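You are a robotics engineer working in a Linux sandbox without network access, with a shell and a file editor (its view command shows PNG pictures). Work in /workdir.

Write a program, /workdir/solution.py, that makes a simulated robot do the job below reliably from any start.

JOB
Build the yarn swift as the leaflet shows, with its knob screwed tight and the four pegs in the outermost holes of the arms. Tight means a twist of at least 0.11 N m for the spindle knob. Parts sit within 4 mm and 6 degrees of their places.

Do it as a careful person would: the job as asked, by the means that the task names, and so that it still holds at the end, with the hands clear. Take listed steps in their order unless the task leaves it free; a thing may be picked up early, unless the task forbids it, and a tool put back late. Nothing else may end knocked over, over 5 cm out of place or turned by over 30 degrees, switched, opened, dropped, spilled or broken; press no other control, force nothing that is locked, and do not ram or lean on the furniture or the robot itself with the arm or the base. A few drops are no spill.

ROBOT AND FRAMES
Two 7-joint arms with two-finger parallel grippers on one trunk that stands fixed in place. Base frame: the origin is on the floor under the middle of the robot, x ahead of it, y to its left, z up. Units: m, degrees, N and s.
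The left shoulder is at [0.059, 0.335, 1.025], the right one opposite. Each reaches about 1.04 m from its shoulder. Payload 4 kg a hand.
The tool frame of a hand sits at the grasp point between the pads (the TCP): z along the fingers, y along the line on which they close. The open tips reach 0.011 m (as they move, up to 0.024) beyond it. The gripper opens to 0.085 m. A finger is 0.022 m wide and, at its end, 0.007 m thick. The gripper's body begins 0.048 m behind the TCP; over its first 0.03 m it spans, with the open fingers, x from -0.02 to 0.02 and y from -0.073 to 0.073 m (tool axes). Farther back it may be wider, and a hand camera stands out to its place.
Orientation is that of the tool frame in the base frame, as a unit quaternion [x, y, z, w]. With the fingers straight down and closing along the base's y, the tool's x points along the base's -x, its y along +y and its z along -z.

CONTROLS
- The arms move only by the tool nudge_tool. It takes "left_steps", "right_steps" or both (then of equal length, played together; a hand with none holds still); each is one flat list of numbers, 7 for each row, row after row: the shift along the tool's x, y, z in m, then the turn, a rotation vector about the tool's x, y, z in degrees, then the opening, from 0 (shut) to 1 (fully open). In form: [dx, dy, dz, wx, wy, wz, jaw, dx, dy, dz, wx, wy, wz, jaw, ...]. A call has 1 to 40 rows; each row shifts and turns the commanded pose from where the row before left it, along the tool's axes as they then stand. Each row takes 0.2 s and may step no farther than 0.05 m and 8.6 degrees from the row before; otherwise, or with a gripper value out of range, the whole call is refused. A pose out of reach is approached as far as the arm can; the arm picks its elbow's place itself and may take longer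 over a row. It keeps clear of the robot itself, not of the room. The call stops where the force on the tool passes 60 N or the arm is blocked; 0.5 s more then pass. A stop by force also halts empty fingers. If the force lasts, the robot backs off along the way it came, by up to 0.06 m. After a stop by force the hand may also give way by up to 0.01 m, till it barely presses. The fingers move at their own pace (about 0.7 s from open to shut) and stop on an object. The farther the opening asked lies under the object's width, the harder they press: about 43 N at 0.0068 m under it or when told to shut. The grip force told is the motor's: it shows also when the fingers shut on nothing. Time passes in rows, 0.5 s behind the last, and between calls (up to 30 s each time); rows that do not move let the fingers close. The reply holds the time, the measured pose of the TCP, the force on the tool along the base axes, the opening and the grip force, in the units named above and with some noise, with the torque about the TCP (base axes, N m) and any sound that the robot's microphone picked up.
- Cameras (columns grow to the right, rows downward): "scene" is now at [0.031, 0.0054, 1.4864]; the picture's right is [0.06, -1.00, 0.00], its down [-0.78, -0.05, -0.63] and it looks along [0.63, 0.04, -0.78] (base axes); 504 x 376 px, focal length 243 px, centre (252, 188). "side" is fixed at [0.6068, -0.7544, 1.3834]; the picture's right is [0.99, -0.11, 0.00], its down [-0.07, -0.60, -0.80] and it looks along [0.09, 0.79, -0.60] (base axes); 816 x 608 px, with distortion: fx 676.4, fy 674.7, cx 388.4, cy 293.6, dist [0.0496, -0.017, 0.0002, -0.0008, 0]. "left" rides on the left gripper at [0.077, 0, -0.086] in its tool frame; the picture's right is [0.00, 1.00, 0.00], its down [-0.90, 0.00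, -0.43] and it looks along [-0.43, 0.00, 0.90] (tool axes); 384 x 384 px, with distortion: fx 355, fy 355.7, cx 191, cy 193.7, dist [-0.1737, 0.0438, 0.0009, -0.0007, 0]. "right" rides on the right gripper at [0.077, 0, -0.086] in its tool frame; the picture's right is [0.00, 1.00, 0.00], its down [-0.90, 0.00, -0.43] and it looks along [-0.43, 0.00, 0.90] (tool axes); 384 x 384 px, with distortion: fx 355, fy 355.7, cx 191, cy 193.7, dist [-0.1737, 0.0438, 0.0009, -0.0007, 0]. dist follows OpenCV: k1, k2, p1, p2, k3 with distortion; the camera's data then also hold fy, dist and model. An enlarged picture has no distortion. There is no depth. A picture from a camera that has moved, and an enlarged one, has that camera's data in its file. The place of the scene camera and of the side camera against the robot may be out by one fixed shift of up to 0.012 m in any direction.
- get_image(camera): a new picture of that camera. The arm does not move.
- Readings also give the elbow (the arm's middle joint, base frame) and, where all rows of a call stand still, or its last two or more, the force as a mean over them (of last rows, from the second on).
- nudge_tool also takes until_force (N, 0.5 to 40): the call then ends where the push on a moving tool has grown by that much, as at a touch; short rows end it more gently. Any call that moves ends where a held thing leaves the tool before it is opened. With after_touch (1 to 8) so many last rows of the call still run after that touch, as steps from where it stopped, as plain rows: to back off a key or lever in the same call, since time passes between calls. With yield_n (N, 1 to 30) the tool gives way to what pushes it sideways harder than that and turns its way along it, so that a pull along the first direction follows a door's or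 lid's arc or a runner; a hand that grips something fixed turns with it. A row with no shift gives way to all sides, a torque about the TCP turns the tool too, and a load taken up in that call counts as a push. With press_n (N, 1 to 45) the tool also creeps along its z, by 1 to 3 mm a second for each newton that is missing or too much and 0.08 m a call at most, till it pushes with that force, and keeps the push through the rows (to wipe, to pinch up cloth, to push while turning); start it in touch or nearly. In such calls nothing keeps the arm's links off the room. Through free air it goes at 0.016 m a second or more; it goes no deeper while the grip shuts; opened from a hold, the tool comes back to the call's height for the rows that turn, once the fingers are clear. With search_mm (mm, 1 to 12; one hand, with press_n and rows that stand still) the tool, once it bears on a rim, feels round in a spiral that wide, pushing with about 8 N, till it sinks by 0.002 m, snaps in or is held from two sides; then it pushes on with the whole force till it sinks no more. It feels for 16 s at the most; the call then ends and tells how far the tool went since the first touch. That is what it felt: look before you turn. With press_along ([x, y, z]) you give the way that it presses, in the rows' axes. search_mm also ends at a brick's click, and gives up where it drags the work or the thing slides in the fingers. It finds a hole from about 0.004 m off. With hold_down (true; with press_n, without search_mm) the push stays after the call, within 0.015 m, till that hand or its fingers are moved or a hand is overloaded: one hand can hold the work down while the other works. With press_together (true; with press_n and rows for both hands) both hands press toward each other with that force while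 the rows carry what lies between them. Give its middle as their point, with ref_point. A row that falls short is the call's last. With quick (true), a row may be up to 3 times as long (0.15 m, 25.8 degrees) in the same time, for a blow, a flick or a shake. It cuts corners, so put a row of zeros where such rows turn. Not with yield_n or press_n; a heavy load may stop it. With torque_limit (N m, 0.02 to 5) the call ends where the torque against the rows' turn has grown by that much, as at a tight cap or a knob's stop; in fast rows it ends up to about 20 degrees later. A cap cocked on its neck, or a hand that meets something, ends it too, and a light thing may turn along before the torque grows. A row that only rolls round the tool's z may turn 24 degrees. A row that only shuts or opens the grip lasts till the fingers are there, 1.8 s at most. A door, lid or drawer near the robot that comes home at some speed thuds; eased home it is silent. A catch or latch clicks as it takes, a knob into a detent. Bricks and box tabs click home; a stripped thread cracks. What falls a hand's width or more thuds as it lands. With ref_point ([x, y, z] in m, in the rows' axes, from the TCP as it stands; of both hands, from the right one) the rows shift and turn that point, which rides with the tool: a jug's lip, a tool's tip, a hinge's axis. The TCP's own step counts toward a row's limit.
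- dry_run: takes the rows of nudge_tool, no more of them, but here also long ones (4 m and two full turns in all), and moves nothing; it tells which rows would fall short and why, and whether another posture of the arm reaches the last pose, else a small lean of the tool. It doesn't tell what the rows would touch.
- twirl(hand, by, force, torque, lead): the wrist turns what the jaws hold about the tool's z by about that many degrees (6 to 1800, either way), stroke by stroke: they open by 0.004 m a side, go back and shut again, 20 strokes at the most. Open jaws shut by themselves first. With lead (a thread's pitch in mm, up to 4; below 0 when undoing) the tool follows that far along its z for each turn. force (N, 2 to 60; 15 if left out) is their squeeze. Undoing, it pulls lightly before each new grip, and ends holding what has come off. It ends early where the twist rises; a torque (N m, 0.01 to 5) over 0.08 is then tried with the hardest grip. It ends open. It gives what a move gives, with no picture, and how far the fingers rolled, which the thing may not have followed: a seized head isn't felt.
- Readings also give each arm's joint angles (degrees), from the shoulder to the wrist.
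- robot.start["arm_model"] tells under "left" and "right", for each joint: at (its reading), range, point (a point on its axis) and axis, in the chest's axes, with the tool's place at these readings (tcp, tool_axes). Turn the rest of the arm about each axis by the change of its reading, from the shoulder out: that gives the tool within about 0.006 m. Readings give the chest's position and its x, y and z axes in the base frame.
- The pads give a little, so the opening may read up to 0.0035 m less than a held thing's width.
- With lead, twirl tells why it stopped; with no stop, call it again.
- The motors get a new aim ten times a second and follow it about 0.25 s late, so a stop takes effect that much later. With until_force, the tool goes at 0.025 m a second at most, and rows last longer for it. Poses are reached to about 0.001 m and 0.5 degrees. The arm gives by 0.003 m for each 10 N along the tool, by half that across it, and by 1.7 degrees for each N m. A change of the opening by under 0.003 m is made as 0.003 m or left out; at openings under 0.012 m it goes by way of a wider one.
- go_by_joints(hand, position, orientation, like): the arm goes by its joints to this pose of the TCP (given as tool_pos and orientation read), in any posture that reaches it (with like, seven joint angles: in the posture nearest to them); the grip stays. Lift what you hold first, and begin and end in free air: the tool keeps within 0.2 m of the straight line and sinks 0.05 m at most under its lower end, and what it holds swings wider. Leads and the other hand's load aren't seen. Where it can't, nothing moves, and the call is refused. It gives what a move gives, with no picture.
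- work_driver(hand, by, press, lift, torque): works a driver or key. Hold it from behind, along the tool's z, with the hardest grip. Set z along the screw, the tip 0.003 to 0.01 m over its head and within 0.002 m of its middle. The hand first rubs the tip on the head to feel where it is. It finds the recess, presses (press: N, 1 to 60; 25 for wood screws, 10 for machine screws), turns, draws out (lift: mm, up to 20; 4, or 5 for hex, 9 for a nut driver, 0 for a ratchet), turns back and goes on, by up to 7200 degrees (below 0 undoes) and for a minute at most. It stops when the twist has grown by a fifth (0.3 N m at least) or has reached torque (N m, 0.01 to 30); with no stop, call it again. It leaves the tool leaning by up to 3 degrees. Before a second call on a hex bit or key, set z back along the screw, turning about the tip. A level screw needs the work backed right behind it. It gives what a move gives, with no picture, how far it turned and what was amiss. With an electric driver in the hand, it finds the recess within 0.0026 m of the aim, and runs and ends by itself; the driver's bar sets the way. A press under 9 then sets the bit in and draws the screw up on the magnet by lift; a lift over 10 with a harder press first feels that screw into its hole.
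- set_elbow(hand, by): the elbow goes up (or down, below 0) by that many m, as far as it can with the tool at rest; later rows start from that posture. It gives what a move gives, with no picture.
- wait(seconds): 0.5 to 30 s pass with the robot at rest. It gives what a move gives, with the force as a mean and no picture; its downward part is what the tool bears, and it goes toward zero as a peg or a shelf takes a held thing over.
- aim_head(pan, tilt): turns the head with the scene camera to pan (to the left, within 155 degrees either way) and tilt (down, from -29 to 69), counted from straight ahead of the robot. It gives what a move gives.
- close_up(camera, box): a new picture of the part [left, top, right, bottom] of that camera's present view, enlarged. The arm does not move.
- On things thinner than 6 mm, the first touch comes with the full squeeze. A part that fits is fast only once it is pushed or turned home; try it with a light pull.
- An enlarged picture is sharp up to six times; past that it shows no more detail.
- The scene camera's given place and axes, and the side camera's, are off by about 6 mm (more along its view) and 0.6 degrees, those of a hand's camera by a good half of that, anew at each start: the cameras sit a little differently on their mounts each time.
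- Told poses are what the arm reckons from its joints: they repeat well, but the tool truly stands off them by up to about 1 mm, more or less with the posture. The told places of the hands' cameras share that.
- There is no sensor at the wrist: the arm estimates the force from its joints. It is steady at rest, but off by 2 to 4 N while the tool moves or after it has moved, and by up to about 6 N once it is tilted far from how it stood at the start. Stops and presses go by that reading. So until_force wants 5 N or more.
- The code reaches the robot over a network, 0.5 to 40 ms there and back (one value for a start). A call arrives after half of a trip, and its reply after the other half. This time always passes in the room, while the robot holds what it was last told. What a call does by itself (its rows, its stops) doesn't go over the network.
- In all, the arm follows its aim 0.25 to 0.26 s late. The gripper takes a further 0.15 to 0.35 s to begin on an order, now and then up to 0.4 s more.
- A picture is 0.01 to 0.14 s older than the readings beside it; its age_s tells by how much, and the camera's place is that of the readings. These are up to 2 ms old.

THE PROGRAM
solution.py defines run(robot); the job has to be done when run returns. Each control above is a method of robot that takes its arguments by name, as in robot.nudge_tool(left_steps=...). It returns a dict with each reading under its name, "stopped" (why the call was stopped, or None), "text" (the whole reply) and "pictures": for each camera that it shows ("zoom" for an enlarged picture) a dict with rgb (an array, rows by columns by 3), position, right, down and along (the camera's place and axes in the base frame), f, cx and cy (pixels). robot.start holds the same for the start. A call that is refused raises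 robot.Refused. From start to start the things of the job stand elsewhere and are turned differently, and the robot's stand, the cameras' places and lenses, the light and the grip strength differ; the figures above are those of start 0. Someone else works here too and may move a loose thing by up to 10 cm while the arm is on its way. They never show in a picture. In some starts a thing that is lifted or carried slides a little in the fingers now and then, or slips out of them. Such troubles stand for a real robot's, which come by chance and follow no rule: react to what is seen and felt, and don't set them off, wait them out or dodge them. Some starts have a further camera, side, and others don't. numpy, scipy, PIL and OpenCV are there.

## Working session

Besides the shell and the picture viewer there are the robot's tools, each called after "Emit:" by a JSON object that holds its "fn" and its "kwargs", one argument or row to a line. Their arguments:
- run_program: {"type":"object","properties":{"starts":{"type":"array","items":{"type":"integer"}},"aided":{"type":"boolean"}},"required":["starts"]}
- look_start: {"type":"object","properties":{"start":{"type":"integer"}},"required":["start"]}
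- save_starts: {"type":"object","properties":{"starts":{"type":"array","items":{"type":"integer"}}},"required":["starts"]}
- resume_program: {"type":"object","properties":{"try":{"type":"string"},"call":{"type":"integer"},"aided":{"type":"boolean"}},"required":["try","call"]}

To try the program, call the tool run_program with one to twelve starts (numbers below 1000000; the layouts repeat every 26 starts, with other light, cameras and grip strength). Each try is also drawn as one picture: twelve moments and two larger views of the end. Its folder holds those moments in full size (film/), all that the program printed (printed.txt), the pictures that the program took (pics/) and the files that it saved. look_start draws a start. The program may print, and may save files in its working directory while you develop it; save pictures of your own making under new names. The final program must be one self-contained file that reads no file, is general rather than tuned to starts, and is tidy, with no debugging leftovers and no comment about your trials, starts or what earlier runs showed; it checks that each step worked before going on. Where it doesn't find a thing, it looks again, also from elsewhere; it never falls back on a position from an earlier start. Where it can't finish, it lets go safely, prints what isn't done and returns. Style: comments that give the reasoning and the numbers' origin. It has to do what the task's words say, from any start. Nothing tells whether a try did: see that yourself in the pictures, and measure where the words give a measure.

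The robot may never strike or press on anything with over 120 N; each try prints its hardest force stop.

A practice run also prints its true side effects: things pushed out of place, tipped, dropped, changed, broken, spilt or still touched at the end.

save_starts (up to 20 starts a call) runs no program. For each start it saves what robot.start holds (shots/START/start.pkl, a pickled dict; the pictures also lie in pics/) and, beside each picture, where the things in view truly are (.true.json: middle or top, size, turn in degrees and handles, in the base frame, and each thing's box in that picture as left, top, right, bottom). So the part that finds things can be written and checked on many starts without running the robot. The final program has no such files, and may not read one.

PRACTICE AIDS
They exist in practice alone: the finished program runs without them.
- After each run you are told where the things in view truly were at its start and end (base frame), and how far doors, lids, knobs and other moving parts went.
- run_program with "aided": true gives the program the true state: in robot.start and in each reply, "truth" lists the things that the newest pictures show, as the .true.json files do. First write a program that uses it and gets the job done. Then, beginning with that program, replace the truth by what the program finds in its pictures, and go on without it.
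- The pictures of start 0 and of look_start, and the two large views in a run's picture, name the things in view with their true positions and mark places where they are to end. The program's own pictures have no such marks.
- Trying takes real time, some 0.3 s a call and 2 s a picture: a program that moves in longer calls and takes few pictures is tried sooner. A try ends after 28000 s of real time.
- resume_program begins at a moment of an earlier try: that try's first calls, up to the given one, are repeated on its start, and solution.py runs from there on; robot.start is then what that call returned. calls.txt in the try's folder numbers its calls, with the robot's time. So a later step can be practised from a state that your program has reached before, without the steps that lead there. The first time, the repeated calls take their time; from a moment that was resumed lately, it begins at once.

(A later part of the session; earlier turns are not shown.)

```bash
cd /workdir; cat src/b_vision.py; cat dev/build.sh; cat dev/data.py
```

```text
# ----------------------------------------------------------------------------------- vision

# Colours as (log G, log R/G, log B/G) less those of the table top in the same picture, which
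# takes out exposure and colour cast. They are medians over many pictures; second entries are the
# same surface in shade. Brightness scatters four to five times as much as hue.
COLOURS = [('table', (0, 0, 0)), ('table', (-0.45, 0, 0)),
           ('floor', (-0.45, 0.11, 0.03)),
           ('light wood', (-0.25, 0.17, -0.23)), ('light wood', (-0.55, 0.2, -0.28)),
           ('dark wood', (-1.0, 0.27, -0.14)), ('dark wood', (-1.45, 0.22, -0.08)),
           ('white', (0.15, -0.07, 0.13)), ('white', (-0.15, -0.07, 0.13)),
           ('purple', (-0.85, 0.39, 0.7)), ('purple', (-1.4, 0.33, 0.6)),
           ('board', (-0.85, -0.13, 0.21)),
           ('black', (-1.4, -0.07, 0.19))]
COLOUR_SCATTER = np.array([0.22, 0.045, 0.06])


class View:
    """An undistorted picture from a hand's camera, with that camera's place."""

    def __init__(self, picture, tool, mount, opening, held=None):
        self.rgb = picture['rgb'].astype(np.float32)
        self.focal = picture['f']
        self.centre = np.array([picture['cx'], picture['cy']]) - 0.5
        self.size = np.array(self.rgb.shape[1::-1])
        self.tool, self.camera, self.opening, self.held = tool, tool * mount, opening, held
        self.labels = None

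    def project(self, points):
        q = self.camera.inner(points)
        return self.focal * q[..., :2] / np.maximum(q[..., 2:], 1e-3) + self.centre

    def framed(self, points, margin=3):
        pixels = self.project(points)
        return ((pixels > margin) & (pixels < self.size - 1 - margin)).all(-1)

    def hidden(self, points, by_held=True):
        """Which points lie behind the fingers, or behind what they hold."""
        blocks = [(self.tool, low - 0.0005, high + 0.0005)
                  for low, high in finger_boxes(self.opening)]
        if self.held and by_held:
            half = self.held.kind.half + 0.001
            blocks.append((self.tool * self.held.pose, -half, half))
        result = np.zeros(len(points), bool)
        for frame, low, high in blocks:
            eye = frame.inner(self.camera.p)
            sight = frame.inner(points) - eye + 1e-9
            a, b = (low - eye) / sight, (high - eye) / sight
            enters, leaves = np.minimum(a, b).max(1), np.maximum(a, b).min(1)
            result |= (enters < np.minimum(leaves, 1)) & (leaves > 0)
        return result

    def mask(self, colour):
        """The pixels that show the given colour; for None, those not covered by the fingers."""
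        if self.labels is None:
            grid = np.indices(self.rgb.shape[:2]).reshape(2, -1).T[:, ::-1]
            rays = np.column_stack([(grid - self.centre) / self.focal, np.ones(len(grid))])
            free = ~self.hidden(self.camera.outer(rays)).reshape(self.rgb.shape[:2])
            self.free = cv2.erode(free.astype(np.uint8), np.ones((5, 5))) > 0
            red, green, blue = np.log(cv2.GaussianBlur(self.rgb, (0, 0), 0.7) + 4).transpose(2, 0, 1)
            tone = np.dstack([green, red - green, blue - green])
            # From above, the table makes up most of the brighter half of a picture.
            tone -= np.median(tone[self.free & (green > np.median(green[self.free]))], 0)
            self.labels = np.argmin([norm((tone - c) / COLOUR_SCATTER) for _, c in COLOURS], 0)
        wanted = np.array([colour in (name, None) for name, _ in COLOURS])
        return (wanted[self.labels] & self.free).astype(np.float32)

    def from_above(self, image, plane, pitch, shape):
        """Resamples an image of this view onto a grid that starts at the origin of plane."""
        local = self.camera.inverse() * plane
        lens = np.array([[self.focal, 0, self.centre[0]], [0, self.focal, self.centre[1]], Z])
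        warp = lens @ np.column_stack([local.R[:, :2] * pitch, local.p])
        return cv2.warpPerspective(image, warp, shape, flags=cv2.INTER_LINEAR | cv2.WARP_INVERSE_MAP)

    def across(self, edges, span):
        """Edge strength along each sample's normal, in half pixels from -span to span."""
        pixels = self.project(edges[:, :3])
        along = unit(self.project(edges[:, :3] + 1e-4 * edges[:, 3:6]) - pixels)
        normal = along[:, ::-1] * [1, -1]
        steps = np.arange(-span - 1, span + 1.1, 0.5)
        profile = 0
        for aside in (-1.5, 0, 1.5):
            q = np.float32((pixels + aside * along)[:, None] + steps[:, None] * normal[:, None])
            profile += cv2.remap(self.rgb, q[..., 0], q[..., 1], cv2.INTER_CUBIC,
                                 borderMode=cv2.BORDER_REPLICATE) / 3
        change = profile[:, 4:] - profile[:, :-4]
        level = (profile[:, 4:] + profile[:, :-4]).mean(2) / 2
        side = edges[:, 7:]
        strength = np.where(side == 0, norm(change) / np.sqrt(3), change.mean(2) * side).clip(0)
        return pixels, normal, strength, strength / (level + 20)


def fit(views, model, scatter, usable):
    """Fits a model's edges to pictures.

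    model(x, view) gives the edge samples for the parameters x, which are expected within about
    scatter of zero; usable(points, view) tells which samples are in sight. Returns x and the
    support: the share of samples that end on a clear edge.
    """
    scatter = np.array(scatter, float)
    random = np.random.default_rng(0)
    u = np.zeros(len(scatter))    # x in units of scatter
    for search in (1.0, 0.25, 0, 0):
        samples, slopes, slack = [], [], []
        for view in views:
            edges = model(u * scatter, view)
            keep = (edges[:, 6] > 0) & view.framed(edges[:, :3]) & usable(edges[:, :3], view)
            if keep.any():
                pixels, normal, *_ = view.across(edges[keep], 0)
                moved = [view.project(model(u * scatter + step, view)[keep, :3]) - pixels
                         for step in 0.01 * np.diag(scatter)]
                slopes.append(100 * (np.array(moved) * normal).sum(2).T)
                samples.append((view, edges[keep]))
                # Rims are polygons and corners a little rounded: 0.25 mm of slack, or a pixel.
                slack.append(np.maximum(1, 0.00025 * view.focal / norm(edges[keep, :3] - view.camera.p)))
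        if sum(map(len, slack)) < 16:
            return u * scatter, 0.0
        slopes, slack = np.vstack(slopes), np.concatenate(slack)
        sway = np.percentile(norm(slopes), 80)
        span = int(np.clip(3 * search * sway, 3 * slack.max() + 1, 80))
        strength, contrast = map(np.vstack, zip(*[v.across(e, span)[2:] for v, e in samples]))
        step = best_step(contrast, slopes, u, search, sway, random) if search else 0 * u
        offsets, clear = nearest_edges(strength, contrast, slopes @ step, slack)
        for _ in range(6):    # least squares in which stray edges lose their weight
            weight = clear * (2 / slack / (1 + (1.5 * (offsets - slopes @ step) / slack) ** 2)) ** 2
            step = np.linalg.solve(slopes.T * weight @ slopes + np.eye(len(u)),
                                   slopes.T @ (weight * offsets) - u)
        u = u + step
    return u * scatter, np.mean((abs(offsets - slopes @ step) < slack) & (clear > 0.25))


def best_step(contrast, slopes, u, search, sway, random):
    """A random search, from coarse to fine, for the step that puts most samples on edges."""
    count, width = contrast.shape
    best = np.zeros((1, len(u)))
    for spread in search * 1.3 * 0.45 ** np.arange(5):
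        score = cv2.GaussianBlur(np.float32(contrast.clip(0, 0.25)), (0, 1),
                                 max(1.5, 0.3 * spread * sway))
        score = np.pad(score / (score.max() + 1e-6), ((0, 0), (1, 1)))
        tries = best[random.integers(len(best), size=1200)]
        tries = np.vstack([best, tries + spread * random.standard_normal(tries.shape)])
        columns = np.rint(2 * tries @ slopes.T + (width + 1) / 2).astype(int).clip(0, width + 1)
        merit = score[np.arange(count), columns].mean(1) - 0.004 * ((u + tries) ** 2).sum(1)
        best = tries[np.argsort(-merit)[:20]]
    return best[0]


def nearest_edges(strength, contrast, expected, slack):
    """For each sample, where the strong edge next to its expected offset lies, and how clear."""
    rows, last = np.arange(len(strength)), strength.shape[1] - 1
    offsets = (np.arange(last + 1) - last / 2) / 2
    peaks = np.zeros_like(strength)
    peaks[:, 1:-1] = strength[:, 1:-1] * (strength[:, 1:-1] >= np.maximum(strength[:, :-2], strength[:, 2:]))
    near = np.exp(-0.5 * ((offsets - expected[:, None]) / (1.5 * slack[:, None])) ** 2)
    at = (peaks * near).argmax(1).clip(1, last - 1)
    a, b, c = (strength[rows, at + i] for i in (-1, 0, 1))
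    fraction = ((c - a) / np.maximum(2 * b - a - c, 1e-6)).clip(-1, 1) / 4
    return offsets[at] + fraction, (contrast[rows, at] / 0.15).clip(0, 1) ** 2


def fit_pose(views, kind, guess, shift, tilt, frame=np.eye(3), held=False):
    """The pose of a part, and its support. The guess may be out by shift along the axes of frame
    and by tilt round them. A held part's pose is in the tool frame."""
    def pose(x):
        return Pose(guess.p + frame @ x[:3], turn(frame @ x[3:]) @ guess.R)

    def model(x, view):
        place = view.tool * pose(x) if held else pose(x)
        return placed(kind.edges(place.inner(view.camera.p)), place)

    scatter = np.concatenate([np.ones(3) * shift, np.ones(3) * tilt])
    x, support = fit(views, model, scatter, lambda points, view: ~view.hidden(points, not held))
    return pose(x), support


def fit_mount(views):
    """Where the camera truly sits on the hand, from how the finger pads look to it.

    It may be some 3 mm and 0.3 degrees off its stated place, and each opening 0.2 mm off its reading.
    """
    def mount(x):
        return Pose(CAMERA.p + x[:3], turn(x[3:6]) @ CAMERA.R)

    def model(x, view):
        pads = pad_edges(view.opening + x[6 + views.index(view)])
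        return placed(pads, view.camera * mount(x).inverse())

    x, support = fit(views, model, [0.003] * 3 + [0.3] * 3 + [0.0002] * len(views),
                     lambda points, view: True)
    return mount(x), support


def patches(view, colour, heights, length, width, yaws):
    """Centres and yaws of footprints of one size that have this colour at all the heights."""
    pitch = min(0.003, width / 8)
    count = int(0.66 / pitch)
    inner = (round(length / pitch) | 1, round(width / pitch) | 1)
    outer = (inner[0] + 6, inner[1] + 6)
    share = np.prod(inner) / np.prod(outer)
    image = np.dstack([view.mask(colour), view.mask(None)])
    found = []
    for yaw in yaws:
        plane = Pose(view.camera.p * (X + Y), turn(yaw * Z)) * Pose(-pitch * count / 2 * (X + Y))
        plan = np.min([view.from_above(image, plane.shifted(h * Z), pitch, (count, count))
                       for h in heights], 0)
        inside, whole = cv2.blur(plan, inner), cv2.blur(plan, outer)
        around = (whole[..., 0] - share * inside[..., 0]) / (1 - share)
        # Filled with the colour and with little of it around; what is out of sight counts half.
        score = (inside[..., 0] + (1 - inside[..., 1]) / 2 - around) * (inside[..., 1] > 0.6)
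        rows, columns = np.nonzero((score > 0.35) & (score >= cv2.dilate(score, np.ones((7, 7)))))
        found += [(score[r, c], plane.outer([c * pitch, r * pitch, 0]), yaw)
                  for r, c in zip(rows, columns)]
    kept = []
    for _, centre, yaw in sorted(found, key=lambda f: -f[0]):
        room = np.array([length, width]) * 0.75
        if not any((abs(Pose(c, turn(y * Z)).inner(centre)[:2]) < room).all() for c, y in kept):
            kept.append((centre, yaw))
    return kept


def find(view, kind):
    """The parts of one kind that a view from high above shows."""
    found = []
    if isinstance(kind, Bar):
        for centre, yaw in patches(view, kind.colour, (TABLE + 0.008, TABLE + kind.height),
                                   kind.length, kind.width, range(0, 180, 3)):
            centre = centre + (TABLE + 0.004 + kind.height / 2) * Z
            found.append(max((fit_pose([view], kind, Pose(centre, turn(yaw * Z) @ turn(flip * X)),
                                       [0.003, 0.002, 0.004], [0.5, 0.5, 1.5], turn(yaw * Z))
                              for flip in (0, 180)), key=lambda f: f[1]))
    else:
        bottom = TABLE + (0.022 if kind is PEG else 0.014 if kind is WASHER else 0.003)
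        side = 0.85 * kind.width    # a square of about the circle's area
        for centre, _ in patches(view, kind.colour, (bottom + 0.003, bottom + kind.height - 0.003),
                                 side, side, [0]):
            guess = Pose(centre + (bottom + kind.height / 2) * Z)
            found.append(fit_pose([view], kind, guess, [0.002, 0.002, 0.003], [1, 1, 0.01]))
    return found
#!/bin/bash
cd /workdir; cat src/[a-z]_*.py > dev/sol.py
if [ -n "$1" ]; then cat dev/sol.py "$@" > solution.py; else cp dev/sol.py solution.py; fi
import pickle,numpy as np,cv2
STARTS=[1,2,5,6,8,9,11,15,18,21]
def log(s): return pickle.load(open(f'/workdir/runs/013_start{s}/log.pkl','rb'))
def sheet(ims,cols,out='/workdir/pics/m.png',labels=None,size=None):
    o=[]
    for k,i in enumerate(ims):
        i=np.ascontiguousarray(i[...,::-1]) if i.ndim==3 else cv2.cvtColor(i,cv2.COLOR_GRAY2BGR)
        if size and max(i.shape[:2])!=size:
            s=size/max(i.shape[:2]); i=cv2.resize(i,None,fx=s,fy=s,interpolation=cv2.INTER_AREA if s<1 else cv2.INTER_CUBIC)
            c=np.zeros((size,size,3),np.uint8); c[:i.shape[0],:i.shape[1]]=i[:size,:size]; i=c
        if labels: cv2.putText(i,str(labels[k]),(4,14),0,0.45,(0,0,255),1)
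        o.append(i)
    while len(o)%cols: o.append(np.zeros_like(o[0]))
    cv2.imwrite(out,np.vstack([np.hstack(o[i:i+cols]) for i in range(0,len(o),cols)]))
```

```bash
cd /workdir; cat dev/lib0.py; cat dev/e9.py
```

```text
import numpy as np, cv2, time
from scipy.spatial.transform import Rotation as Rot
np.set_printoptions(precision=4,suppress=True,linewidth=160)
def ori(az,t):
    a,t=np.radians([az,t]); u=np.array([np.cos(a),np.sin(a),0]); k=np.array([0,0,1.])
    x=np.cos(t)*u+np.sin(t)*k; z=np.sin(t)*u-np.cos(t)*k
    return np.column_stack([x,np.cross(z,x),z])
class Arm:
    def __init__(s,robot,name):
        s.robot=robot; s.name=name; s.read(robot.start); s.jaw=min(1,s.open/0.085) if s.gf<5 else 0; s.cp,s.cR=s.p,s.R
    def read(s,r):
        n=s.name; s.r=r
        if n+'_tool_pos' not in r: return r
        s.p=np.array(r[n+'_tool_pos']); s.R=Rot.from_quat(r[n+'_orientation']).as_matrix()
        s.F=np.array(r[n+'_force']); s.M=np.array(r[n+'_moment']); s.open=r[n+'_opening']; s.q=np.array(r[n+'_joint angles']); s.gf=r[n+'_grip_force']
        return r
    def rows(s,way,step=0.04,turn=8):
        p,R=s.p,s.R; out=[]
        for P,Q in way:
            P=np.array(P,float); Q=R if Q is None else Q
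            w=Rot.from_matrix(R.T@Q).as_rotvec(degrees=True)
            n=max(1,int(np.ceil(max(np.linalg.norm(P-p)/step,np.linalg.norm(w)/turn))))
            d=(P-p)/n
            for i in range(n):
                out.append([*(R.T@d),*(w/n),s.jaw]); R=R@Rot.from_rotvec(w/n,degrees=True).as_matrix()
            p=P
        return out
    def nudge(s,rows,**kw):
        for i in range(0,len(rows),40):
            r=s.read(s.robot.nudge_tool(**{s.name+'_steps':[float(v) for row in rows[i:i+40] for v in row]},**kw))
            for row in rows[i:i+40]:
                s.cp=s.cp+s.cR@np.array(row[:3]); s.cR=s.cR@Rot.from_rotvec(row[3:6],degrees=True).as_matrix()
            if r['stopped']: print('STOPPED',r['stopped'][:90]); s.cp,s.cR=s.p,s.R; break
        return r
    def go(s,P,Q=None,step=0.04,turn=8,**kw):
        r=s.nudge(s.rows([(P,Q)],step,turn),**kw)
        e=0 if Q is None else np.degrees(Rot.from_matrix(s.R.T@Q).magnitude())
        if r['stopped'] or np.abs(s.p-P).max()>0.002 or e>1: print(f"{r['clock']:.1f}",s.name,'go',np.array(P),'err mm',np.round((s.p-P)*1000,1),'deg %.2f'%e,'F',s.F,'open',s.open)
        return r
    def grip(s,w,n=1):
        s.jaw=min(1,w/0.085); r=s.nudge([[0,0,0,0,0,0,s.jaw]]*n); return r
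    def joints(s,P,Q,like=None):
        kw={} if like is None else dict(like=[float(v) for v in like])
        r=s.read(s.robot.go_by_joints(hand=s.name,position=[float(v) for v in P],orientation=[float(v) for v in Rot.from_matrix(Q).as_quat()],**kw))
        print(f"{r['clock']:.1f}",s.name,'joints',np.array(P),'err',(s.p-P)*1000,'q',s.q,r['stopped']); s.cp,s.cR=np.array(P),Q; return r
def U(az): return np.array([np.cos(np.radians(az)),np.sin(np.radians(az)),0])
Z=np.array([0,0,1.])
def things(r):
    t=r['truth']; return t['things'] if isinstance(t,dict) else t
def show(r,names=None):
    for t in things(r):
        if names is None or any(n in t['name'] for n in names): print('   T',*[v for k,v in t.items() if k not in('box','size')])
def find(r,name): return [t for t in things(r) if t['name']==name]
def lower(A,z,step=0.004,f=8):
    r=A.go([A.cp[0],A.cp[1],z],A.cR,step=step,until_force=f); return r

def reach(w): return 0.024-0.0572+np.sqrt(0.0572**2-(w/2-0.006)**2)
def low(w,t): return reach(w)*np.cos(np.radians(t))+0.011*abs(np.sin(np.radians(t)))
def snap(robot,cam,box=(0,0,384,384)): return robot.close_up(camera=cam,box=list(box))
SB=[250,150,520,400]
def txt(r): print('   >>',[l for l in r['text'].split('\n') if not l.startswith(('left_','right_','chest','head','clock','left joints','right joints'))])

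def fine(A,P,Q):
    for i in range(4):
        e=np.round((P-A.p)*1000)/1000; w=Rot.from_matrix(Q@A.R.T).as_rotvec(degrees=True); w=np.where(abs(w)>0.33,np.round(w*2)/2,0)
        if not e.any() and not w.any(): break
        A.go(A.p+e,Rot.from_rotvec(w,degrees=True).as_matrix()@A.R)
def down(A,d,step=0.003,f=10):
    return A.go(A.p-d*Z,None,step=step,until_force=f)
def run(robot):
    np.set_printoptions(precision=2)
    A=Arm(robot,'left'); P=np.array([0.600,0.100,0.950]); Q=ori(0,25)
    A.joints(P,Q,[0,20,0,100,0,35,0])
    def err(tag,P,Q): print(tag,(A.p-P)*1000,Rot.from_matrix(A.R@Q.T).as_rotvec(degrees=True))
    def raw(row,n,**kw): A.read(robot.nudge_tool(left_steps=[float(v) for v in [*row,1]*n],**kw))
    raw([0]*6,1); err('zero',P,Q)
    for d in(0.00004,0.00014,0.00006):
        p=A.p; raw([0,d,0,0,0,0],40); print('shift',d*40e3,(A.p-p)*1000); raw([0,-d,0,0,0,0],40)
    for d in(0.04,0.14,0.014):
        R=A.R; raw([0,0,0,0,d,0],40); print('turn',d*40,Rot.from_matrix(R.T@A.R).as_rotvec(degrees=True)); raw([0,0,0,0,-d,0],40)
    err('back',P,Q)
    for dx in(0.0003,0.0006,0.0009,0.0012,0.0015):
        A.read(robot.go_by_joints(hand='left',position=[0.6+dx,0.1-dx,0.95],orientation=Rot.from_matrix(Q).as_quat().tolist())); err('joints %.1f %.1f'%(dx*1000,A.r['clock']),P,Q)
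    A.joints(P+0.03*Z,Q,A.q); cp,cR=P+0.03*Z,Q
    rng=np.random.default_rng(0)
    def go(P,Q,step=0.04,**kw):
        nonlocal cp,cR
        w=Rot.from_matrix(cR.T@Q).as_rotvec(degrees=True); n=max(1,int(np.ceil(max(np.linalg.norm(P-cp)/step,np.linalg.norm(w)/8)))); rows=[]; p0,R0=cp,cR
        for i in range(1,n+1):
            d=np.round(cR.T@(p0+(P-p0)*i/n-cp),4); t=np.round(Rot.from_matrix(cR.T@R0@Rot.from_rotvec(w*i/n,degrees=True).as_matrix()).as_rotvec(degrees=True),1)
            cp=cp+cR@d; cR=cR@Rot.from_rotvec(t,degrees=True).as_matrix(); rows+=[*d,*t,1]
        A.read(robot.nudge_tool(left_steps=[float(v) for v in rows],**kw))
    for i in range(8):
        P=np.round([rng.uniform(.55,.65),rng.uniform(0,.3),rng.uniform(.9,1.0)],3); Q=ori(rng.integers(-60,30),rng.integers(15,30))
        go(P,Q); err('go',P,Q); raw([0]*6,2); err('   rest',P,Q)
    for i in range(6):
        P=P-0.008*Z; go(P,Q,step=0.002,until_force=12); err('down',P,Q)
    np.save('x.npy',P); print(A.r['text'][-300:])
```

```bash
cd /workdir; cat dev/t5.py dev/t6.py dev/t8.py dev/viz.py dev/last.sh; ls runs/013_start1 runs/013_start1/pics | head -30
```

```text
from sol import *; from data import *; import pickle,time
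np.set_printoptions(precision=2,suppress=True,linewidth=170)
MM=pickle.load(open('mount3.pkl','rb')); out={}
def V(e,m=CAMERA,held=None): return View(e['pic'],Pose(e['p'],e['R']),m,e['open'],held)
if __name__=='__main__':
  for s in STARTS:
    L=log(s)
    for h in('left','right'):
        t=time.time(); m,q=fit_mount([V(e) for e in L if e['hand']==h and e['tag']=='fingers']); out[s,h]=(m.p,m.R)
        print(s,h,(m.p-CAMERA.p-MM[s,h][:3])*1000,turn_vector(m.R@CAMERA.R.T)-MM[s,h][3:],'%.2f %.2f'%(q,time.time()-t))
  pickle.dump(out,open('mount4.pkl','wb'))
from t5 import *; import collections
M=pickle.load(open('mount4.pkl','rb'))
def VV(s,e,held=None): return V(e,Pose(*M[s,e['hand']]),held)
NAMES={FOOT:'spindle foot',CROSS:'cross foot',ARM:'swift arm',SPACER:'spindle spacer',WASHER:'nylon washer',KNOB:'spindle knob',PEG:'yarn peg',RACK:'peg board'}
def tc(t,k):
    c=np.array(t['centre'])
    if k is FOOT: c[2]-=0.037
    if k is PEG: c[2]+=0.008
    if k is RACK: c+=[0,0.04,0.0035]
    return c
if __name__=='__main__':
  R=collections.defaultdict(list); T=0
  for s in STARTS:
    for i,e in enumerate(log(s)):
        if e['tag']!='over': continue
        v=VV(s,e)
        for k,n in NAMES.items():
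            t0=time.time(); f=find(v,k); T+=time.time()-t0; ts=[t for t in e['truth'] if t['name']==n]; hit=set()
            for p,q in f:
                d=[norm(tc(t,k)[:2]-p.p[:2]) for t in ts]
                if d and min(d)<0.008:
                    t=ts[int(np.argmin(d))]; hit.add(int(np.argmin(d))); R[k.name].append([*((p.p-tc(t,k))*1000),q,(p.R[2,2]>0)==(t['tilt']<90) if k is not CROSS else p.R[2,2]<0])
                    if q<0.6: print('weak',s,i,k.name,p.p*1000,'%.2f'%q)
                elif q>0.4: R['false '+k.name].append([0,0,0,q,0]); (k in(FOOT,CROSS)) or print('false',s,i,k.name,p.p*1000,'%.2f'%q)
            for j,t in enumerate(ts):
                P=Pose(tc(t,k),turn((t['yaw'] if k is not RACK else 0)*Z)).outer(k.body)
                if j not in hit and (v.framed(P)&~v.hidden(P)).mean()>0.8: print('missed',s,i,k.name,t['centre'])
  print('time per view',T/40)
  for k,r in R.items(): r=np.array(r); print('%-20s'%k,len(r),r.mean(0),r.std(0),abs(r[:,:3]).max(0),r[:,3].min().round(2),r[:,3].max().round(2))
from t6 import *; from viz import overlay
import sys
rng=np.random.default_rng(0); R=collections.defaultdict(list); ims=[]
def trial(tag,kinds,show=()):
  R=collections.defaultdict(list)
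  for s in STARTS:
    for i,e in enumerate(log(s)):
      for k in kinds:
        n=NAMES.get(k) or k.truth
        if e['tag']!=n+' '+tag: continue
        ts=[t for t in e['truth'] if t['name']==n]
        if not ts: continue
        t=min(ts,key=lambda t:norm(np.array(t['centre'])[:2]-e['p'][:2])); c=tc(t,PEG if n=='yarn peg' else k); v=VV(s,e)
        Rt=turn(t['yaw']*Z)@turn(180*X*(t['tilt']>90 or k is CROSS)) if isinstance(k,Bar) else np.eye(3)
        g=Pose(c+rng.normal(0,.0015,3),Rt)
        if tag=='near': p,q=fit_pose([v],k,g,[.002,.002,.003],[1,1,1] if isinstance(k,Bar) else [5,5,.01]); w=p
        else:
            g=v.tool.inverse()*g; g.p[1]=0; p,q=fit_pose([v],k,g,[.003,.0003,.003],[.3,6,.3],held=True); w=v.tool*p
        if s in show: ims.append(overlay(v,k,p,tag!='near'))
        ax=w.R[:,2]*np.sign(w.R[2,2]); tilt=np.degrees([np.arcsin(ax@unit(v.tool.R[:,0]*[1,1,0])),np.arcsin(ax@v.tool.R[:,1])])
        if t['tilt']%180>2: print('  tilted',s,n,t['tilt'],tilt,(w.p-c)*1000,'%.2f'%q); continue
        R[k.name].append([*((w.p-c)*1000),*tilt,q])
  for k,r in R.items(): r=np.array(r); print(tag,'%-13s'%k,len(r),r.mean(0),r.std(0),r[:,5].min().round(2))
if __name__=='__main__':
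    trial('near',(FOOT,CROSS,ARM,SPACER,WASHER,KNOB,PEG)); trial('carried',(FOOT,CROSS,ARM,SPACER,WASHER,KNOB,PEG),(9,)); sheet(ims,4)
from sol import *
def overlay(v,kind,pose,held=False,k=1):
    im=cv2.resize(v.rgb.astype(np.uint8),None,fx=k,fy=k,interpolation=cv2.INTER_CUBIC); P=v.tool*pose if held else pose
    e=placed(kind.edges(P.inner(v.camera.p)),P); keep=(e[:,6]>0)&v.framed(e[:,:3])&~v.hidden(e[:,:3],not held)
    for p in v.project(e[keep,:3]): x,y=np.rint((p+.5)*k-.5).astype(int); im[max(y-1,0):y+1,max(x-1,0):x+1]=(0,255,0)
    return im
#!/bin/bash
cd /workdir; d=$(ls -d runs/* | tail -1); echo $d; cat $d/printed.txt | grep -v -E '^(chest|head|right_elbow|left_elbow|.*joints allow)'
runs/013_start1:
calls.txt
film
film.png
log.pkl
pics
printed.txt
solution.py

runs/013_start1/pics:
000_left.json
000_left.png
000_right.json
000_right.png
000_scene.json
000_scene.png
000_side.json
000_side.png
006_zoom.json
006_zoom.png
008_zoom.json
008_zoom.png
010_zoom.json
010_zoom.png
013_zoom.json
013_zoom.png
017_zoom.json
017_zoom.png
020_zoom.json
020_zoom.png
```

View /workdir/start0/pics/000_side.png

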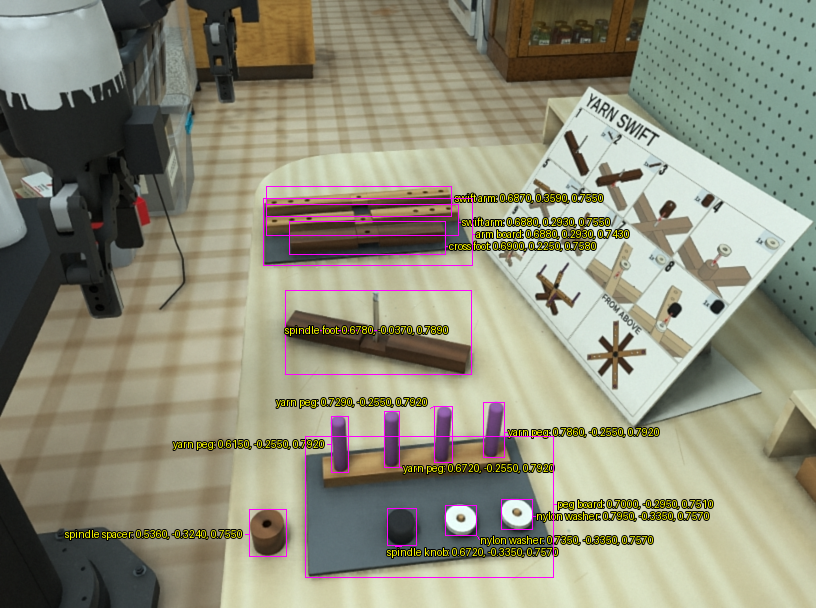

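```bash
cd /workdir; cat dev/e8.py; echo ------; cat dev/e5.py; echo -----; cat dev/e6.py; echo ----; cat dev/e7.py
```

```text
import pickle
LOG=[]
def run(robot):
    try: main(robot)
    finally: pickle.dump(LOG,open('log.pkl','wb'))
def main(robot):
    L,R=Arm(robot,'left'),Arm(robot,'right'); known={}
    def pic(A,tag,box=(0,0,384,384)):
        r=snap(robot,A.name,box); LOG.append(dict(tag=tag,hand=A.name,pic=r['pictures']['zoom'],p=A.p,R=A.R,open=A.open,truth=things(r),clock=A.r['clock'])); return r
    def near(r,name,c):
        ts=find(r,name)
        return min(ts,key=lambda t:np.linalg.norm(np.array(t['centre'])-c)) if ts else None
    like=[0,20,0,100,0,35,0]
    L.joints([0.62,0.3,1.0],ori(0,25),like); R.joints([0.62,-0.3,1.0],ori(0,25),like)
    all_=[]
    for A,sg in((L,1),(R,-1)):
        A.go([0.65,0.3*sg,1.03],ori(0,25)); all_+=things(pic(A,'over'))
        A.go([0.66,0.06*sg,1.0],ori(-20*sg,30)); all_+=things(pic(A,'over'))
        for w in (0.05,0.02):
            A.grip(w); pic(A,'fingers',(64,128,320,384))
        A.grip(0.085); A.go([0.6,0.3*sg,1.0],ori(0,25))
    r=robot.get_image(camera='side'); all_=things(r)+all_
    def first(name,k=0): return [t for t in all_ if t['name']==name][k]
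    def brief(t): return None if t is None else (t['centre'],t['yaw'],t['tilt'])
    def rel(A,t):
        if t is None: return None
        return np.round(A.R.T@(np.array(t['centre'])-A.p)*1000).tolist(),t['tilt']
    def carry(A,t,w,off,tl,zf,bar=False,dest=None):
        name=t['name']
        for i in range(3):
            az=0
            if bar:
                az=(t['yaw']+90)%180-90
                if abs(az)>60: az=-abs(az)*np.sign(az)*-1 if (az<0)==(A is L) else az-180*np.sign(az)
            g=np.array(t['centre'])-off*U(az); g[2]=zf(t)
            A.go(g+0.12*Z,ori(az,tl)); r=pic(A,name+' far')
            if i==0: A.grip(w+0.02)
            t2=near(r,name,t['centre'])
            if t2 and np.linalg.norm(np.array(t2['centre'])-t['centre'])<0.003:
                A.go(g+0.04*Z); r=pic(A,name+' near'); t2=near(r,name,t['centre'])
                if t2 and np.linalg.norm(np.array(t2['centre'])-t['centre'])<0.003: break
                A.go(g+0.12*Z)
            if t2 is None: t2=near(robot.get_image(camera='side'),name,t['centre'])
            print('MOVED',name,brief(t),brief(t2),A.r['clock']); t=t2
        A.go(g,step=0.02); A.grip(0); r=pic(A,name+' gripped'); a=rel(A,near(r,name,t['centre']))
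        if A.open<w-0.004: print('MISSED',name,brief(t),brief(near(r,name,t['centre']))); A.grip(w+0.02); A.go(g+0.13*Z); return
        r=A.go(g+0.13*Z,step=0.03); st=r['stopped']; r=pic(A,name+' lifted'); b=rel(A,near(r,name,A.p))
        if not st:
            r=A.go([0.62,0.02 if A is L else -0.04,0.92],ori(-20 if A is L else 20,tl)); st=r['stopped']; r=pic(A,name+' carried',(0,0,384,384) if bar else (110,170,274,334))
        c=rel(A,near(r,name,A.p))
        print(name,a,b,c,A.open)
        if st or A.open<w-0.004:
            print('SLIPPED',name,A.p,A.r['text'].split('\n')[-2:]); A.read(robot.wait(seconds=1)); r=robot.get_image(camera='side'); print('   now',[brief(t) for t in find(r,name)]); A.jaw=0.6; A.go([A.p[0],A.p[1],0.95]); pic(A,name+' lost'); return
        if dest is not None: g=np.array([*dest,g[2]-t['foot_top_z'][0]+0.741])
        A.go(g+0.13*Z,ori(az,tl)); A.go(g+0.001*Z,step=0.02); A.grip(w+0.02); A.go(g+0.13*Z); pic(A,name+' put')
    t=first('spindle foot'); A=L if t['centre'][1]>-0.02 else R
    carry(A,t,0.036,0.06,25,lambda t:0.743+low(0.036,25),True); A.go([0.6,0.3 if A is L else -0.3,1.0],ori(0,25))
    carry(L,first('cross foot'),0.036,0.055,20,lambda t:0.749+low(0.036,20),True)
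    for k in(0,1): carry(L,first('swift arm',k),0.03,0.055,20,lambda t:0.748+low(0.03,20),True)
    L.go([0.6,0.3,1.0],ori(0,25))
    carry(R,first('spindle spacer'),0.034,0.006,30,lambda t:t['foot_top_z'][0]+0.012+low(0.034,30))
    carry(R,first('nylon washer'),0.032,0.006,33,lambda t:t['foot_top_z'][0]-0.003+low(0.032,33),dest=(0.62,-0.46))
    carry(R,first('spindle knob'),0.03,0,0,lambda t:t['foot_top_z'][0]+0.006+low(0.03,0))
    carry(R,first('yarn peg',1),0.016,0.006,22,lambda t:0.832,dest=(0.72,-0.47))
------
def run(robot):
    L,R=Arm(robot,'left'),Arm(robot,'right')
    r=robot.get_image(camera='side'); r0=r; show(r,['swift arm'])
    C=np.array([0.644,-0.009,0])
    L.go(L.p+[0.001,0,0.001]); r=down(L,0.020,f=12); print(L.p,L.F); r=snap(robot,'side',SB); show(r,['swift arm'])
    L.grip(0.05); L.go(L.p+0.12*Z); r=snap(robot,'left'); show(r,['swift arm'])
    L.go([0.6,0.3,1.0],ori(0,25))
    def ring(t,w,below,seat,az2=20,tl=33):
        c=np.array(t['centre']); b=t['foot_top_z'][0]
        g=c-0.006*U(0); g[2]=b-below+low(w,tl)
        R.go(g+0.13*Z,ori(0,tl)); R.grip(w+0.02)
        R.go(g+0.02*Z); fine(R,g+0.02*Z,ori(0,tl))
        R.go(g,step=0.01); R.grip(0); R.go(g+0.14*Z,step=0.02)
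        h=C-0.006*U(az2); h[2]=g[2]-b+0.842; h[0]-=0.001
        R.go(h+0.03*Z,ori(az2,tl));R.go(h); fine(R,h,ori(az2,tl)); r=snap(robot,'right',(130,200,254,324)); show(r,[t['name']])
        r=down(R,0.842-seat,f=12); r=snap(robot,'side',SB); show(r,[t['name']]); R.grip(w+0.015); R.go(R.p+0.13*Z); r=snap(robot,'right'); show(r,[t['name']])
        R.go([0.6,-0.3,0.95],ori(0,25))
    ring([t for t in find(r0,'nylon washer') if t['centre'][1]<-0.2][0],0.032,0.003,0.821)
    t=find(r0,'spindle knob')[0]; g=np.array(t['centre']); g[2]=0.746+0.006+reach(0.03)
    R.go(g+0.1*Z,ori(0,0)); R.go(g+0.02*Z); fine(R,g+0.02*Z,ori(0,0)); R.go(g,step=0.02); R.grip(0); R.go(g+0.13*Z)
    h=C.copy(); h[2]=g[2]-0.746+0.845
    R.go(h+0.02*Z,ori(0,0)); R.go(h); fine(R,h,ori(0,0)); r=down(R,0.025,step=0.002,f=6); r=snap(robot,'side',SB); show(r,['knob','foot'])
    for i in range(3):
        r=R.read(robot.twirl(hand='right',by=720,force=15,torque=0.15,lead=1.25)); txt(r); print(r['clock'],R.p,R.q,R.open,R.F,R.M); r=snap(robot,'side',SB); show(r,['knob','e foot','swift arm'])
-----
def run(robot):
    L,R=Arm(robot,'left'),Arm(robot,'right')
    for i in range(2):
        r=R.read(robot.twirl(hand='right',by=720,force=15,torque=0.15,lead=1.25)); txt(r); print(r['clock'],R.p,R.q,R.open,R.F,R.M); r=snap(robot,'side',SB); show(r,['knob','e foot','swift arm'])
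        if 'stopped' in R.r['text']: break
    R.jaw=0.6; R.go(R.p+0.05*Z); R.go([0.63,-0.05,0.96],ori(20,25)); r=snap(robot,'right'); r=robot.get_image(camera='side')
    r0=r; tl=30
    t=sorted(find(r,'yarn peg'),key=lambda t:t['centre'][0])[0]
    g=np.array(t['centre']); g[2]=0.837-0.003; g[0]-=0.006
    R.go(g+0.1*Z,ori(0,tl)); R.grip(0.04); snap(robot,'right'); R.go(g+0.04*Z); fine(R,g+0.04*Z,ori(0,tl)); snap(robot,'right'); R.go(g,step=0.02); R.grip(0); snap(robot,'right',(110,150,274,314))
    for i in range(4): R.go(R.p+0.003*Z); print('pull',R.p,R.F)
    R.go(g+0.12*Z); snap(robot,'right',(110,150,274,314)); r=snap(robot,'side',[260,250,460,450]); show(r,['peg'])
    a=[t for t in find(r0,'swift arm') if t['tilt']>90][0]
    H=np.array(a['centre'])-0.155*U(a['yaw']); h=H-0.006*U(0); h[2]=g[2]-0.747+0.823
    R.go(h+0.03*Z); R.go(h+[-0.02,0,0]); snap(robot,'right',(110,130,274,294)); R.go(h); fine(R,h,ori(0,tl)); snap(robot,'right',(110,150,274,314));r=snap(robot,'side',[230,260,350,400]); show(r,['peg'])
----
def run(robot):
    L,R=Arm(robot,'left'),Arm(robot,'right')
    p0=R.p.copy(); Q=R.R
    for d in [(0,0),(1,0),(0,1),(1,1),(-1,0),(0,-1)]:
        fine(R,p0+np.array([*d,0])/1000,Q); r=down(R,0.024,step=0.002,f=6); print(d,R.p-p0,R.F)
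        if p0[2]-R.p[2]>0.008: break
        R.go(R.p+0.004*Z)
    r=snap(robot,'side',[230,260,350,400]); show(r,['peg','swift arm'])
    for i in range(6):
        R.nudge([[*(R.R.T@[0,0,-0.001]),0,0,0,0],[0]*7,[0]*7]); print(R.p-p0,R.F)
    r=snap(robot,'side',[230,260,350,400]); show(r,['peg','swift arm'])
    R.grip(0.04); R.go(R.p+0.08*Z); snap(robot,'right');r=snap(robot,'side',[230,260,350,400]); show(r,['peg','swift arm'])
    # twist at which the base turns
    h=np.array([0.643,-0.009,0.854]); R.go([0.6,-0.08,0.97],ori(0,10)); R.grip(0.05); R.go(h+0.05*Z,ori(30,0)); fine(R,h+0.05*Z,ori(30,0)); R.go(h); fine(R,h,ori(30,0)); R.grip(0)
    print('M',R.M,R.F)
    for i in range(14):
        r=R.nudge([[0,0,0,0,0,1.5,0],[0]*7,[0]*7]); r2=robot.close_up(camera='side',box=[300,280,400,380]) if i%2 else None
        print(i,R.M,R.F,R.q[6],[(t['name'][-4:],t['yaw']) for t in things(r2) if t['name'] in('spindle knob','spindle foot','cross foot','swift arm')] if r2 else '', [k for k in r if 'sound' in k or 'heard' in k])
```

```bash
cd /workdir; cat dev/t7.py dev/t9.py; python3 - <<'E'
import pickle,json,glob
d=pickle.load(open('shots/0/start.pkl','rb')); print(d.keys()); print(d['arm_model']['left'])
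print(json.load(open(glob.glob('shots/0/pics/*side.true.json')[0])))
E
```

```text
from t6 import *
R=collections.defaultdict(list)
for s in STARTS:
    for i,e in enumerate(log(s)):
        if not(e['tag']=='over' or e['tag'].endswith('put')): continue
        v=VV(s,e)
        for k in(CROSS,ARM,SPACER,WASHER,KNOB,PEG):
            if e['tag']!='over' and isinstance(k,Bar): continue
            ts=[t for t in e['truth'] if t['name']==NAMES[k] or (k is CROSS and t['name']=='spindle foot')]
            for p,q,sc in find(v,k):
                d=[norm(np.array(t['centre'])[:2]-p.p[:2]) for t in ts]; ok=bool(d) and min(d)<0.012
                if not 0.49<p.p[0]<0.89: continue
                row=[sc,q]; n=k.name
                if k is CROSS and ok:
                    top=Pose(p.p*(X+Y)+Z*(TABLE+.027),turn(bearing(p.R[:,0])*Z)); g=v.rgb.mean(2); n=ts[int(np.argmin(d))]['name']
                    pl=v.from_above(g,top*Pose([-.06,-.012,0]),.001,(121,25)); row.append(cv2.blur(pl,(4,4))[8:17,56:65].min()/np.median(pl))
                R[n,ok].append(row)
for k in sorted(R):
    r=np.array(R[k]); print(k,len(r),'score',np.percentile(r[:,0],[0,10,50,90,100]),'sup',np.percentile(r[:,1],[0,10,50,90,100]),'prod',np.percentile(r[:,0]*r[:,1],[0,10,90,100]),np.sort(r[:,2]) if r.shape[1]>2 else '')
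from t8 import *
def mk(k,name,**kw):
    a=dict(width=k.width,height=k.height,bore=k.bore,fillet=k.fillet); a.update(kw); r=Round(name,k.colour,**a); r.truth=NAMES[k]; return r
ks=[mk(k,k.name+' %g'%a,bore=a/1000) for a in(4.5,4.6,4.7) for k in (WASHER,SPACER)]
for tag in('near','carried'): trial(tag,ks+[FOOT,CROSS,ARM],(5,) if tag=='carried' else ())
sheet([ims[i] for i in (0,1,2,3)],4)
dict_keys(['stopped', 'text', 'clock', 'left_tool_pos', 'left_orientation', 'left_force', 'left_moment', 'left_opening', 'left_grip_force', 'left_joint angles', 'left_elbow', 'right_tool_pos', 'right_orientation', 'right_force', 'right_moment', 'right_opening', 'right_grip_force', 'right_joint angles', 'right_elbow', 'chest position', 'chest axes', 'head pan, tilt', 'pictures', 'arm_model'])
{'at': [-14.89, 26.93, -45.9, 82.14, 19.33, 79.06, 148.34], 'range': [[-175.0, 175.0], [-126.0, 126.0], [-175.0, 175.0], [2.0, 145.0], [-175.0, 175.0], [-117.0, 117.0], [-175.0, 175.0]], 'point': [[0.06, 0.33, -0.1284], [0.0586, 0.3352, 0.0], [0.1491, 0.3658, 0.1876], [0.2383, 0.385, 0.3772], [0.4099, 0.2726, 0.3396], [0.4985, 0.2181, 0.3195], [0.4983, 0.2179, 0.152]], 'axis': [[0.0, 0.0, -1.0], [-0.257, 0.9664, 0.0], [0.4376, 0.1164, 0.8916], [0.4398, 0.8371, -0.3252], [0.8367, -0.5135, -0.1903], [0.523, 0.8523, -0.0002], [-0.0005, 0.0001, -1.0]], 'slides': [False, False, False, False, False, False, False], 'tcp': [0.4982, 0.218, 0.01], 'tool_axes': [[-1.0, -0.0022, 0.0005], [-0.0022, 1.0, 0.0001], [-0.0005, 0.0001, -1.0]]}
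{'time_s': 0.0, 'things': [{'name': 'spindle foot', 'centre': [0.678, -0.037, 0.789], 'size': [0.26, 0.036, 0.098], 'yaw': 156.0, 'tilt': 0, 'foot_top_z': [0.74, 0.838], 'box': [285, 290, 471, 374]}, {'name': 'cross foot', 'centre': [0.69, 0.225, 0.758], 'size': [0.26, 0.036, 0.024], 'yaw': 1.0, 'tilt': 0, 'foot_top_z': [0.746, 0.77], 'box': [289, 221, 445, 254]}, {'name': 'spindle spacer', 'centre': [0.536, -0.324, 0.755], 'size': [0.034, 0.034, 0.03], 'yaw': 141.0, 'tilt': 0, 'foot_top_z': [0.74, 0.77], 'box': [249, 509, 286, 556]}, {'name': 'nylon washer', 'centre': [0.735, -0.335, 0.757], 'size': [0.032, 0.032, 0.006], 'yaw': -90.0, 'tilt': 0, 'foot_top_z': [0.754, 0.76], 'box': [445, 505, 476, 535]}, {'name': 'nylon washer', 'centre': [0.795, -0.335, 0.757], 'size': [0.032, 0.032, 0.006], 'yaw': -90.0, 'tilt': 0, 'foot_top_z': [0.754, 0.76], 'box': [501, 499, 532, 529]}, {'name': 'swift arm', 'centre': [0.688, 0.293, 0.755], 'size': [0.34, 0.03, 0.018], 'yaw': 1.0, 'tilt': 0, 'foot_top_z': [0.746, 0.764], 'box': [266, 204, 458, 235]}, {'name': 'swift arm', 'centre': [0.687, 0.359, 0.755], 'size': [0.34, 0.03, 0.018], 'yaw': 1.0, 'tilt': 180, 'foot_top_z': [0.746, 0.764], 'box': [266, 186, 451, 216]}, {'name': 'yarn peg', 'centre': [0.615, -0.255, 0.792], 'size': [0.016, 0.016, 0.09], 'yaw': -90.0, 'tilt': 0, 'foot_top_z': [0.747, 0.837], 'box': [331, 416, 348, 472]}, {'name': 'yarn peg', 'centre': [0.672, -0.255, 0.792], 'size': [0.016, 0.016, 0.09], 'yaw': -90.0, 'tilt': 0, 'foot_top_z': [0.747, 0.837], 'box': [384, 411, 399, 467]}, {'name': 'yarn peg', 'centre': [0.729, -0.255, 0.792], 'size': [0.016, 0.016, 0.09], 'yaw': -90.0, 'tilt': 0, 'foot_top_z': [0.747, 0.837], 'box': [434, 406, 452, 462]}, {'name': 'yarn peg', 'centre': [0.786, -0.255, 0.792], 'size': [0.016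, 0.016, 0.09], 'yaw': -90.0, 'tilt': 0, 'foot_top_z': [0.747, 0.837], 'box': [483, 402, 504, 457]}, {'name': 'spindle knob', 'centre': [0.672, -0.335, 0.757], 'size': [0.03, 0.03, 0.022], 'yaw': 0.0, 'tilt': 0, 'foot_top_z': [0.746, 0.768], 'box': [387, 508, 416, 545]}, {'name': 'arm board', 'centre': [0.688, 0.293, 0.743], 'size': [0.2, 0.35, 0.006], 'yaw': -89.0, 'tilt': 0, 'foot_top_z': [0.74, 0.746], 'box': [263, 198, 472, 265]}, {'name': 'peg board', 'centre': [0.7, -0.295, 0.751], 'size': [0.15, 0.25, 0.023], 'yaw': -90.0, 'tilt': 0, 'foot_top_z': [0.74, 0.763], 'box': [305, 436, 553, 577]}]}
```

```bash
cd /workdir; cat > dev/lay.py <<'E'
import json,glob,numpy as np
def layout(s):
    T=[]
    for f in sorted(glob.glob(f'/workdir/shots/{s}/pics/*.true.json')):
        for t in json.load(open(f))['things']:
            if not any(u['name']==t['name'] and u['centre']==t['centre'] for u in T): T.append(t)
    return T
if __name__=='__main__':
  for s in range(26):
    T=layout(s); o=''
    for n,a in(('spindle foot','F'),('cross foot','C'),('swift arm','A'),('spindle spacer','S'),('spindle knob','K')):
        for t in T:
            if t['name']==n: o+=' %s%d,%d'%(a,t['centre'][0]*1000,t['centre'][1]*1000)+('@%d'%t['yaw'] if a in'FCA' else '')+('^%d'%t['tilt'] if t['tilt'] else '')
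    p=[t for t in T if t['name']=='yarn peg']; w=[t for t in T if t['name']=='nylon washer']
    print(s,o,'P%d'%len(p),sorted({int(t['centre'][1]*1000) for t in p}),'W',[int(t['centre'][1]*1000) for t in w])
E
python3 dev/lay.py
```

```text
0  F678,-37@156 C690,225@1 A688,293@1 A687,359@1^180 S536,-324 K672,-335 P4 [-255] W [-335, -335]
1  F683,73@-27 C692,223@-3 A695,291@-3 A699,357@-3^180 S535,-236 K541,-328 P4 [-259, -258, -257] W [-338, -339]
2  F707,-89@108 C705,182@0 A705,250@0 A705,316@0^180 S538,-291 K672,-385 P4 [-305] W [-385, -385]
3  F704,76@-174 C697,218@-3 A701,285@-3 A705,351@-3^180 S544,-336 K534,-259 P4 [-255] W [-335, -335]
4  F691,-11@120 C695,236@1 A694,304@1 A692,370@1^180 S660,-320 K539,-286 P4 [-255] W [-335, -335]
5  F687,2@155 C695,218@2 A693,286@2 A691,352@2^180 S542,-243 K543,-338 P4 [-255] W [-335, -335]
6  F697,-5@125 C698,275@-5 A703,343@-5 A708,409@-5^180 S541,-204 K611,-262 P4 [-205] W [-285, -285]
7  F729,-96@-88 C692,185@1 A691,253@1 A690,319@1^180 S583,-370 K672,-385 P4 [-305] W [-385, -385]
8  F704,82@177 C709,222@1 A708,290@1 A707,356@1^180 S587,-299 K532,-288 P4 [-255] W [-335, -335]
9  F687,-38@176 C706,176@2 A704,244@2 A702,310@2^180 S568,-356^18 K672,-385 P4 [-305] W [-385, -385]
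10  F679,67@0 C664,211@-12 A692,286@-6 A699,352@-6^180 S540,-274^12 K656,-321 P4 [-263, -262] W [-343, -343]
11  F680,98@-37 C751,317@172 A686,398@0 A705,466@0^180 S610,-235 K672,-235 P4 [-155] W [-235, -235]
12  F705,-149@-137 C706,182@2 A704,250@2 A701,315@2^180 S610,-385 K535,-323 P4 [-305] W [-385, -385]
13  F698,-164@172 C713,178@172 A686,250@0 A687,316@0^180 S536,-341 K667,-346 P4 [-305] W [-385, -385]
14  F726,78@-160 C700,328@0 A700,396@0 A700,462@0^180 S549,-235 K544,-162 P4 [-155] W [-235, -235]
15  F712,-17@84 C687,229@-3 A748,301@176 A694,363@-3^180 S535,-253 K583,-327 P4 [-255] W [-335, -335]
16  F686,-66@-117 C698,229@0 A698,297@0 A697,363@0^180 S539,-265 K544,-331 P4 [-255] W [-335, -335]
17  F689,-127@50 C693,184@-4 A698,252@-4 A703,317@-4^180 S563,-305^13 K672,-385 P4 [-305] W [-385, -385]
18  F712,71@-179 C713,227@-178 A705,300@0 A705,366@0^180 S566,-342^16 K684,-343 P4 [-255] W [-335, -335]
19  F680,33@-44 C693,280@2 A660,344@5 A688,414@2^180 S535,-216 K672,-285 P4 [-205] W [-285, -285]
20  F706,-7@98 C705,182@0 A705,250@0 A705,316@0^180 S609,-356 K552,-285 P4 [-305] W [-385, -385]
21  F730,71@130 C701,278@-2 A754,339@-177 A705,412@-2^180 S562,-220^13 K678,-265 P4 [-205] W [-285, -285]
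22  F683,-50@-93 C702,233@1 A701,301@1 A700,367@1^180 S610,-335 K533,-266 P4 [-255] W [-335, -335]
23  F708,74@20 C673,211@-5 A705,297@4 A701,363@4^180 S543,-309 K686,-314 P4 [-255] W [-335, -335]
24  F689,62@65 C699,283@6 A691,342@-178 A685,416@6^180 S610,-249 K530,-194 P4 [-205] W [-285, -285]
25  F714,-137@-10 C688,168@0 A688,236@0 A689,302@0^180 S532,-380 K607,-353 P4 [-305] W [-385, -385]
```

```bash
cd /workdir; grep -h -E "SLIPPED|MOVED|now|MISSED|STOPPED" runs/013_*/printed.txt | cut -c1-260; grep -l SLIPPED runs/013_*/printed.txt; grep -n "search_mm\|press_n" dev/e*.py | cut -c1-250; cat dev/e4.py | cut -c1-260
```

```text
MOVED swift arm ([0.695, 0.291, 0.755], -3.0, 0) ([0.703, 0.289, 0.755], -3.0, 0) 74.6
MOVED swift arm ([0.703, 0.289, 0.755], -3.0, 0) ([0.724, 0.284, 0.755], -2.0, 0) 75.4
MISSED cross foot ([0.687, 0.229, 0.758], -3.0, 0) ([0.687, 0.248, 0.765], -3.0, 42)
MOVED swift arm ([0.748, 0.301, 0.755], 176.0, 0) ([0.748, 0.308, 0.755], 172.0, 0) 74.3
MISSED swift arm ([0.748, 0.308, 0.755], 172.0, 0) ([0.748, 0.306, 0.755], 173.0, 0)
MOVED swift arm ([0.694, 0.363, 0.755], -3.0, 180) ([0.694, 0.37, 0.755], -3.0, 180) 88.8
MISSED spindle knob ([0.678, -0.265, 0.757], 114.0, 0) ([0.678, -0.265, 0.757], 114.0, 0)
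STOPPED stopped in row 1 (right hand): the force on the tool passed its limit at 111 N (the readin
MISSED spindle knob ([0.611, -0.262, 0.757], -15.0, 0) ([0.611, -0.26, 0.757], -15.0, 0)
STOPPED stopped in row 4 (left hand): the held thing left the tool; the commanded pose is now the 
SLIPPED cross foot [0.6519 0.1735 0.8666] ['head pan, tilt: [-6.9, 57.5]', 'stopped in row 4 (left hand): the held thing left the tool; the commanded pose is now the measured one']
   now [([0.705, 0.176, 0.758], 2.0, 0)]
MOVED swift arm ([0.702, 0.31, 0.755], 2.0, 180) ([0.709, 0.305, 0.755], 2.0, 180) 83.5
MOVED swift arm ([0.709, 0.305, 0.755], 2.0, 180) ([0.733, 0.286, 0.755], 2.0, 180) 84.3
STOPPED stopped in row 1 (left hand): the held thing left the tool; the commanded pose is now the 
runs/013_start9/printed.txt
def run(robot):
    A=Arm(robot,'left'); P=np.array([0.6051,0.0479,0.93]); Q=ori(-30,25)
    log=[]
    def raw(d,w=(0,0,0),n=1,**kw):
        A.read(robot.nudge_tool(left_steps=[float(v) for v in [*(A.R.T@np.array(d)/n),*(A.R.T@np.array(w)/n),A.jaw]*n],**kw))
        log.append([*((A.p-P)*1000),*Rot.from_matrix(A.R@Q.T).as_rotvec(degrees=True),*A.q])
    A.go(P,Q)
    for ax in range(3):
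        for sg in (1,-1):
            for i in range(15): raw(np.eye(3)[ax]*0.0002*sg)
    for ax in range(3):
        for sg in (1,-1):
            for i in range(10): raw([0,0,0],np.eye(3)[ax]*0.15*sg)
    np.save('log.npy',np.array(log))
```

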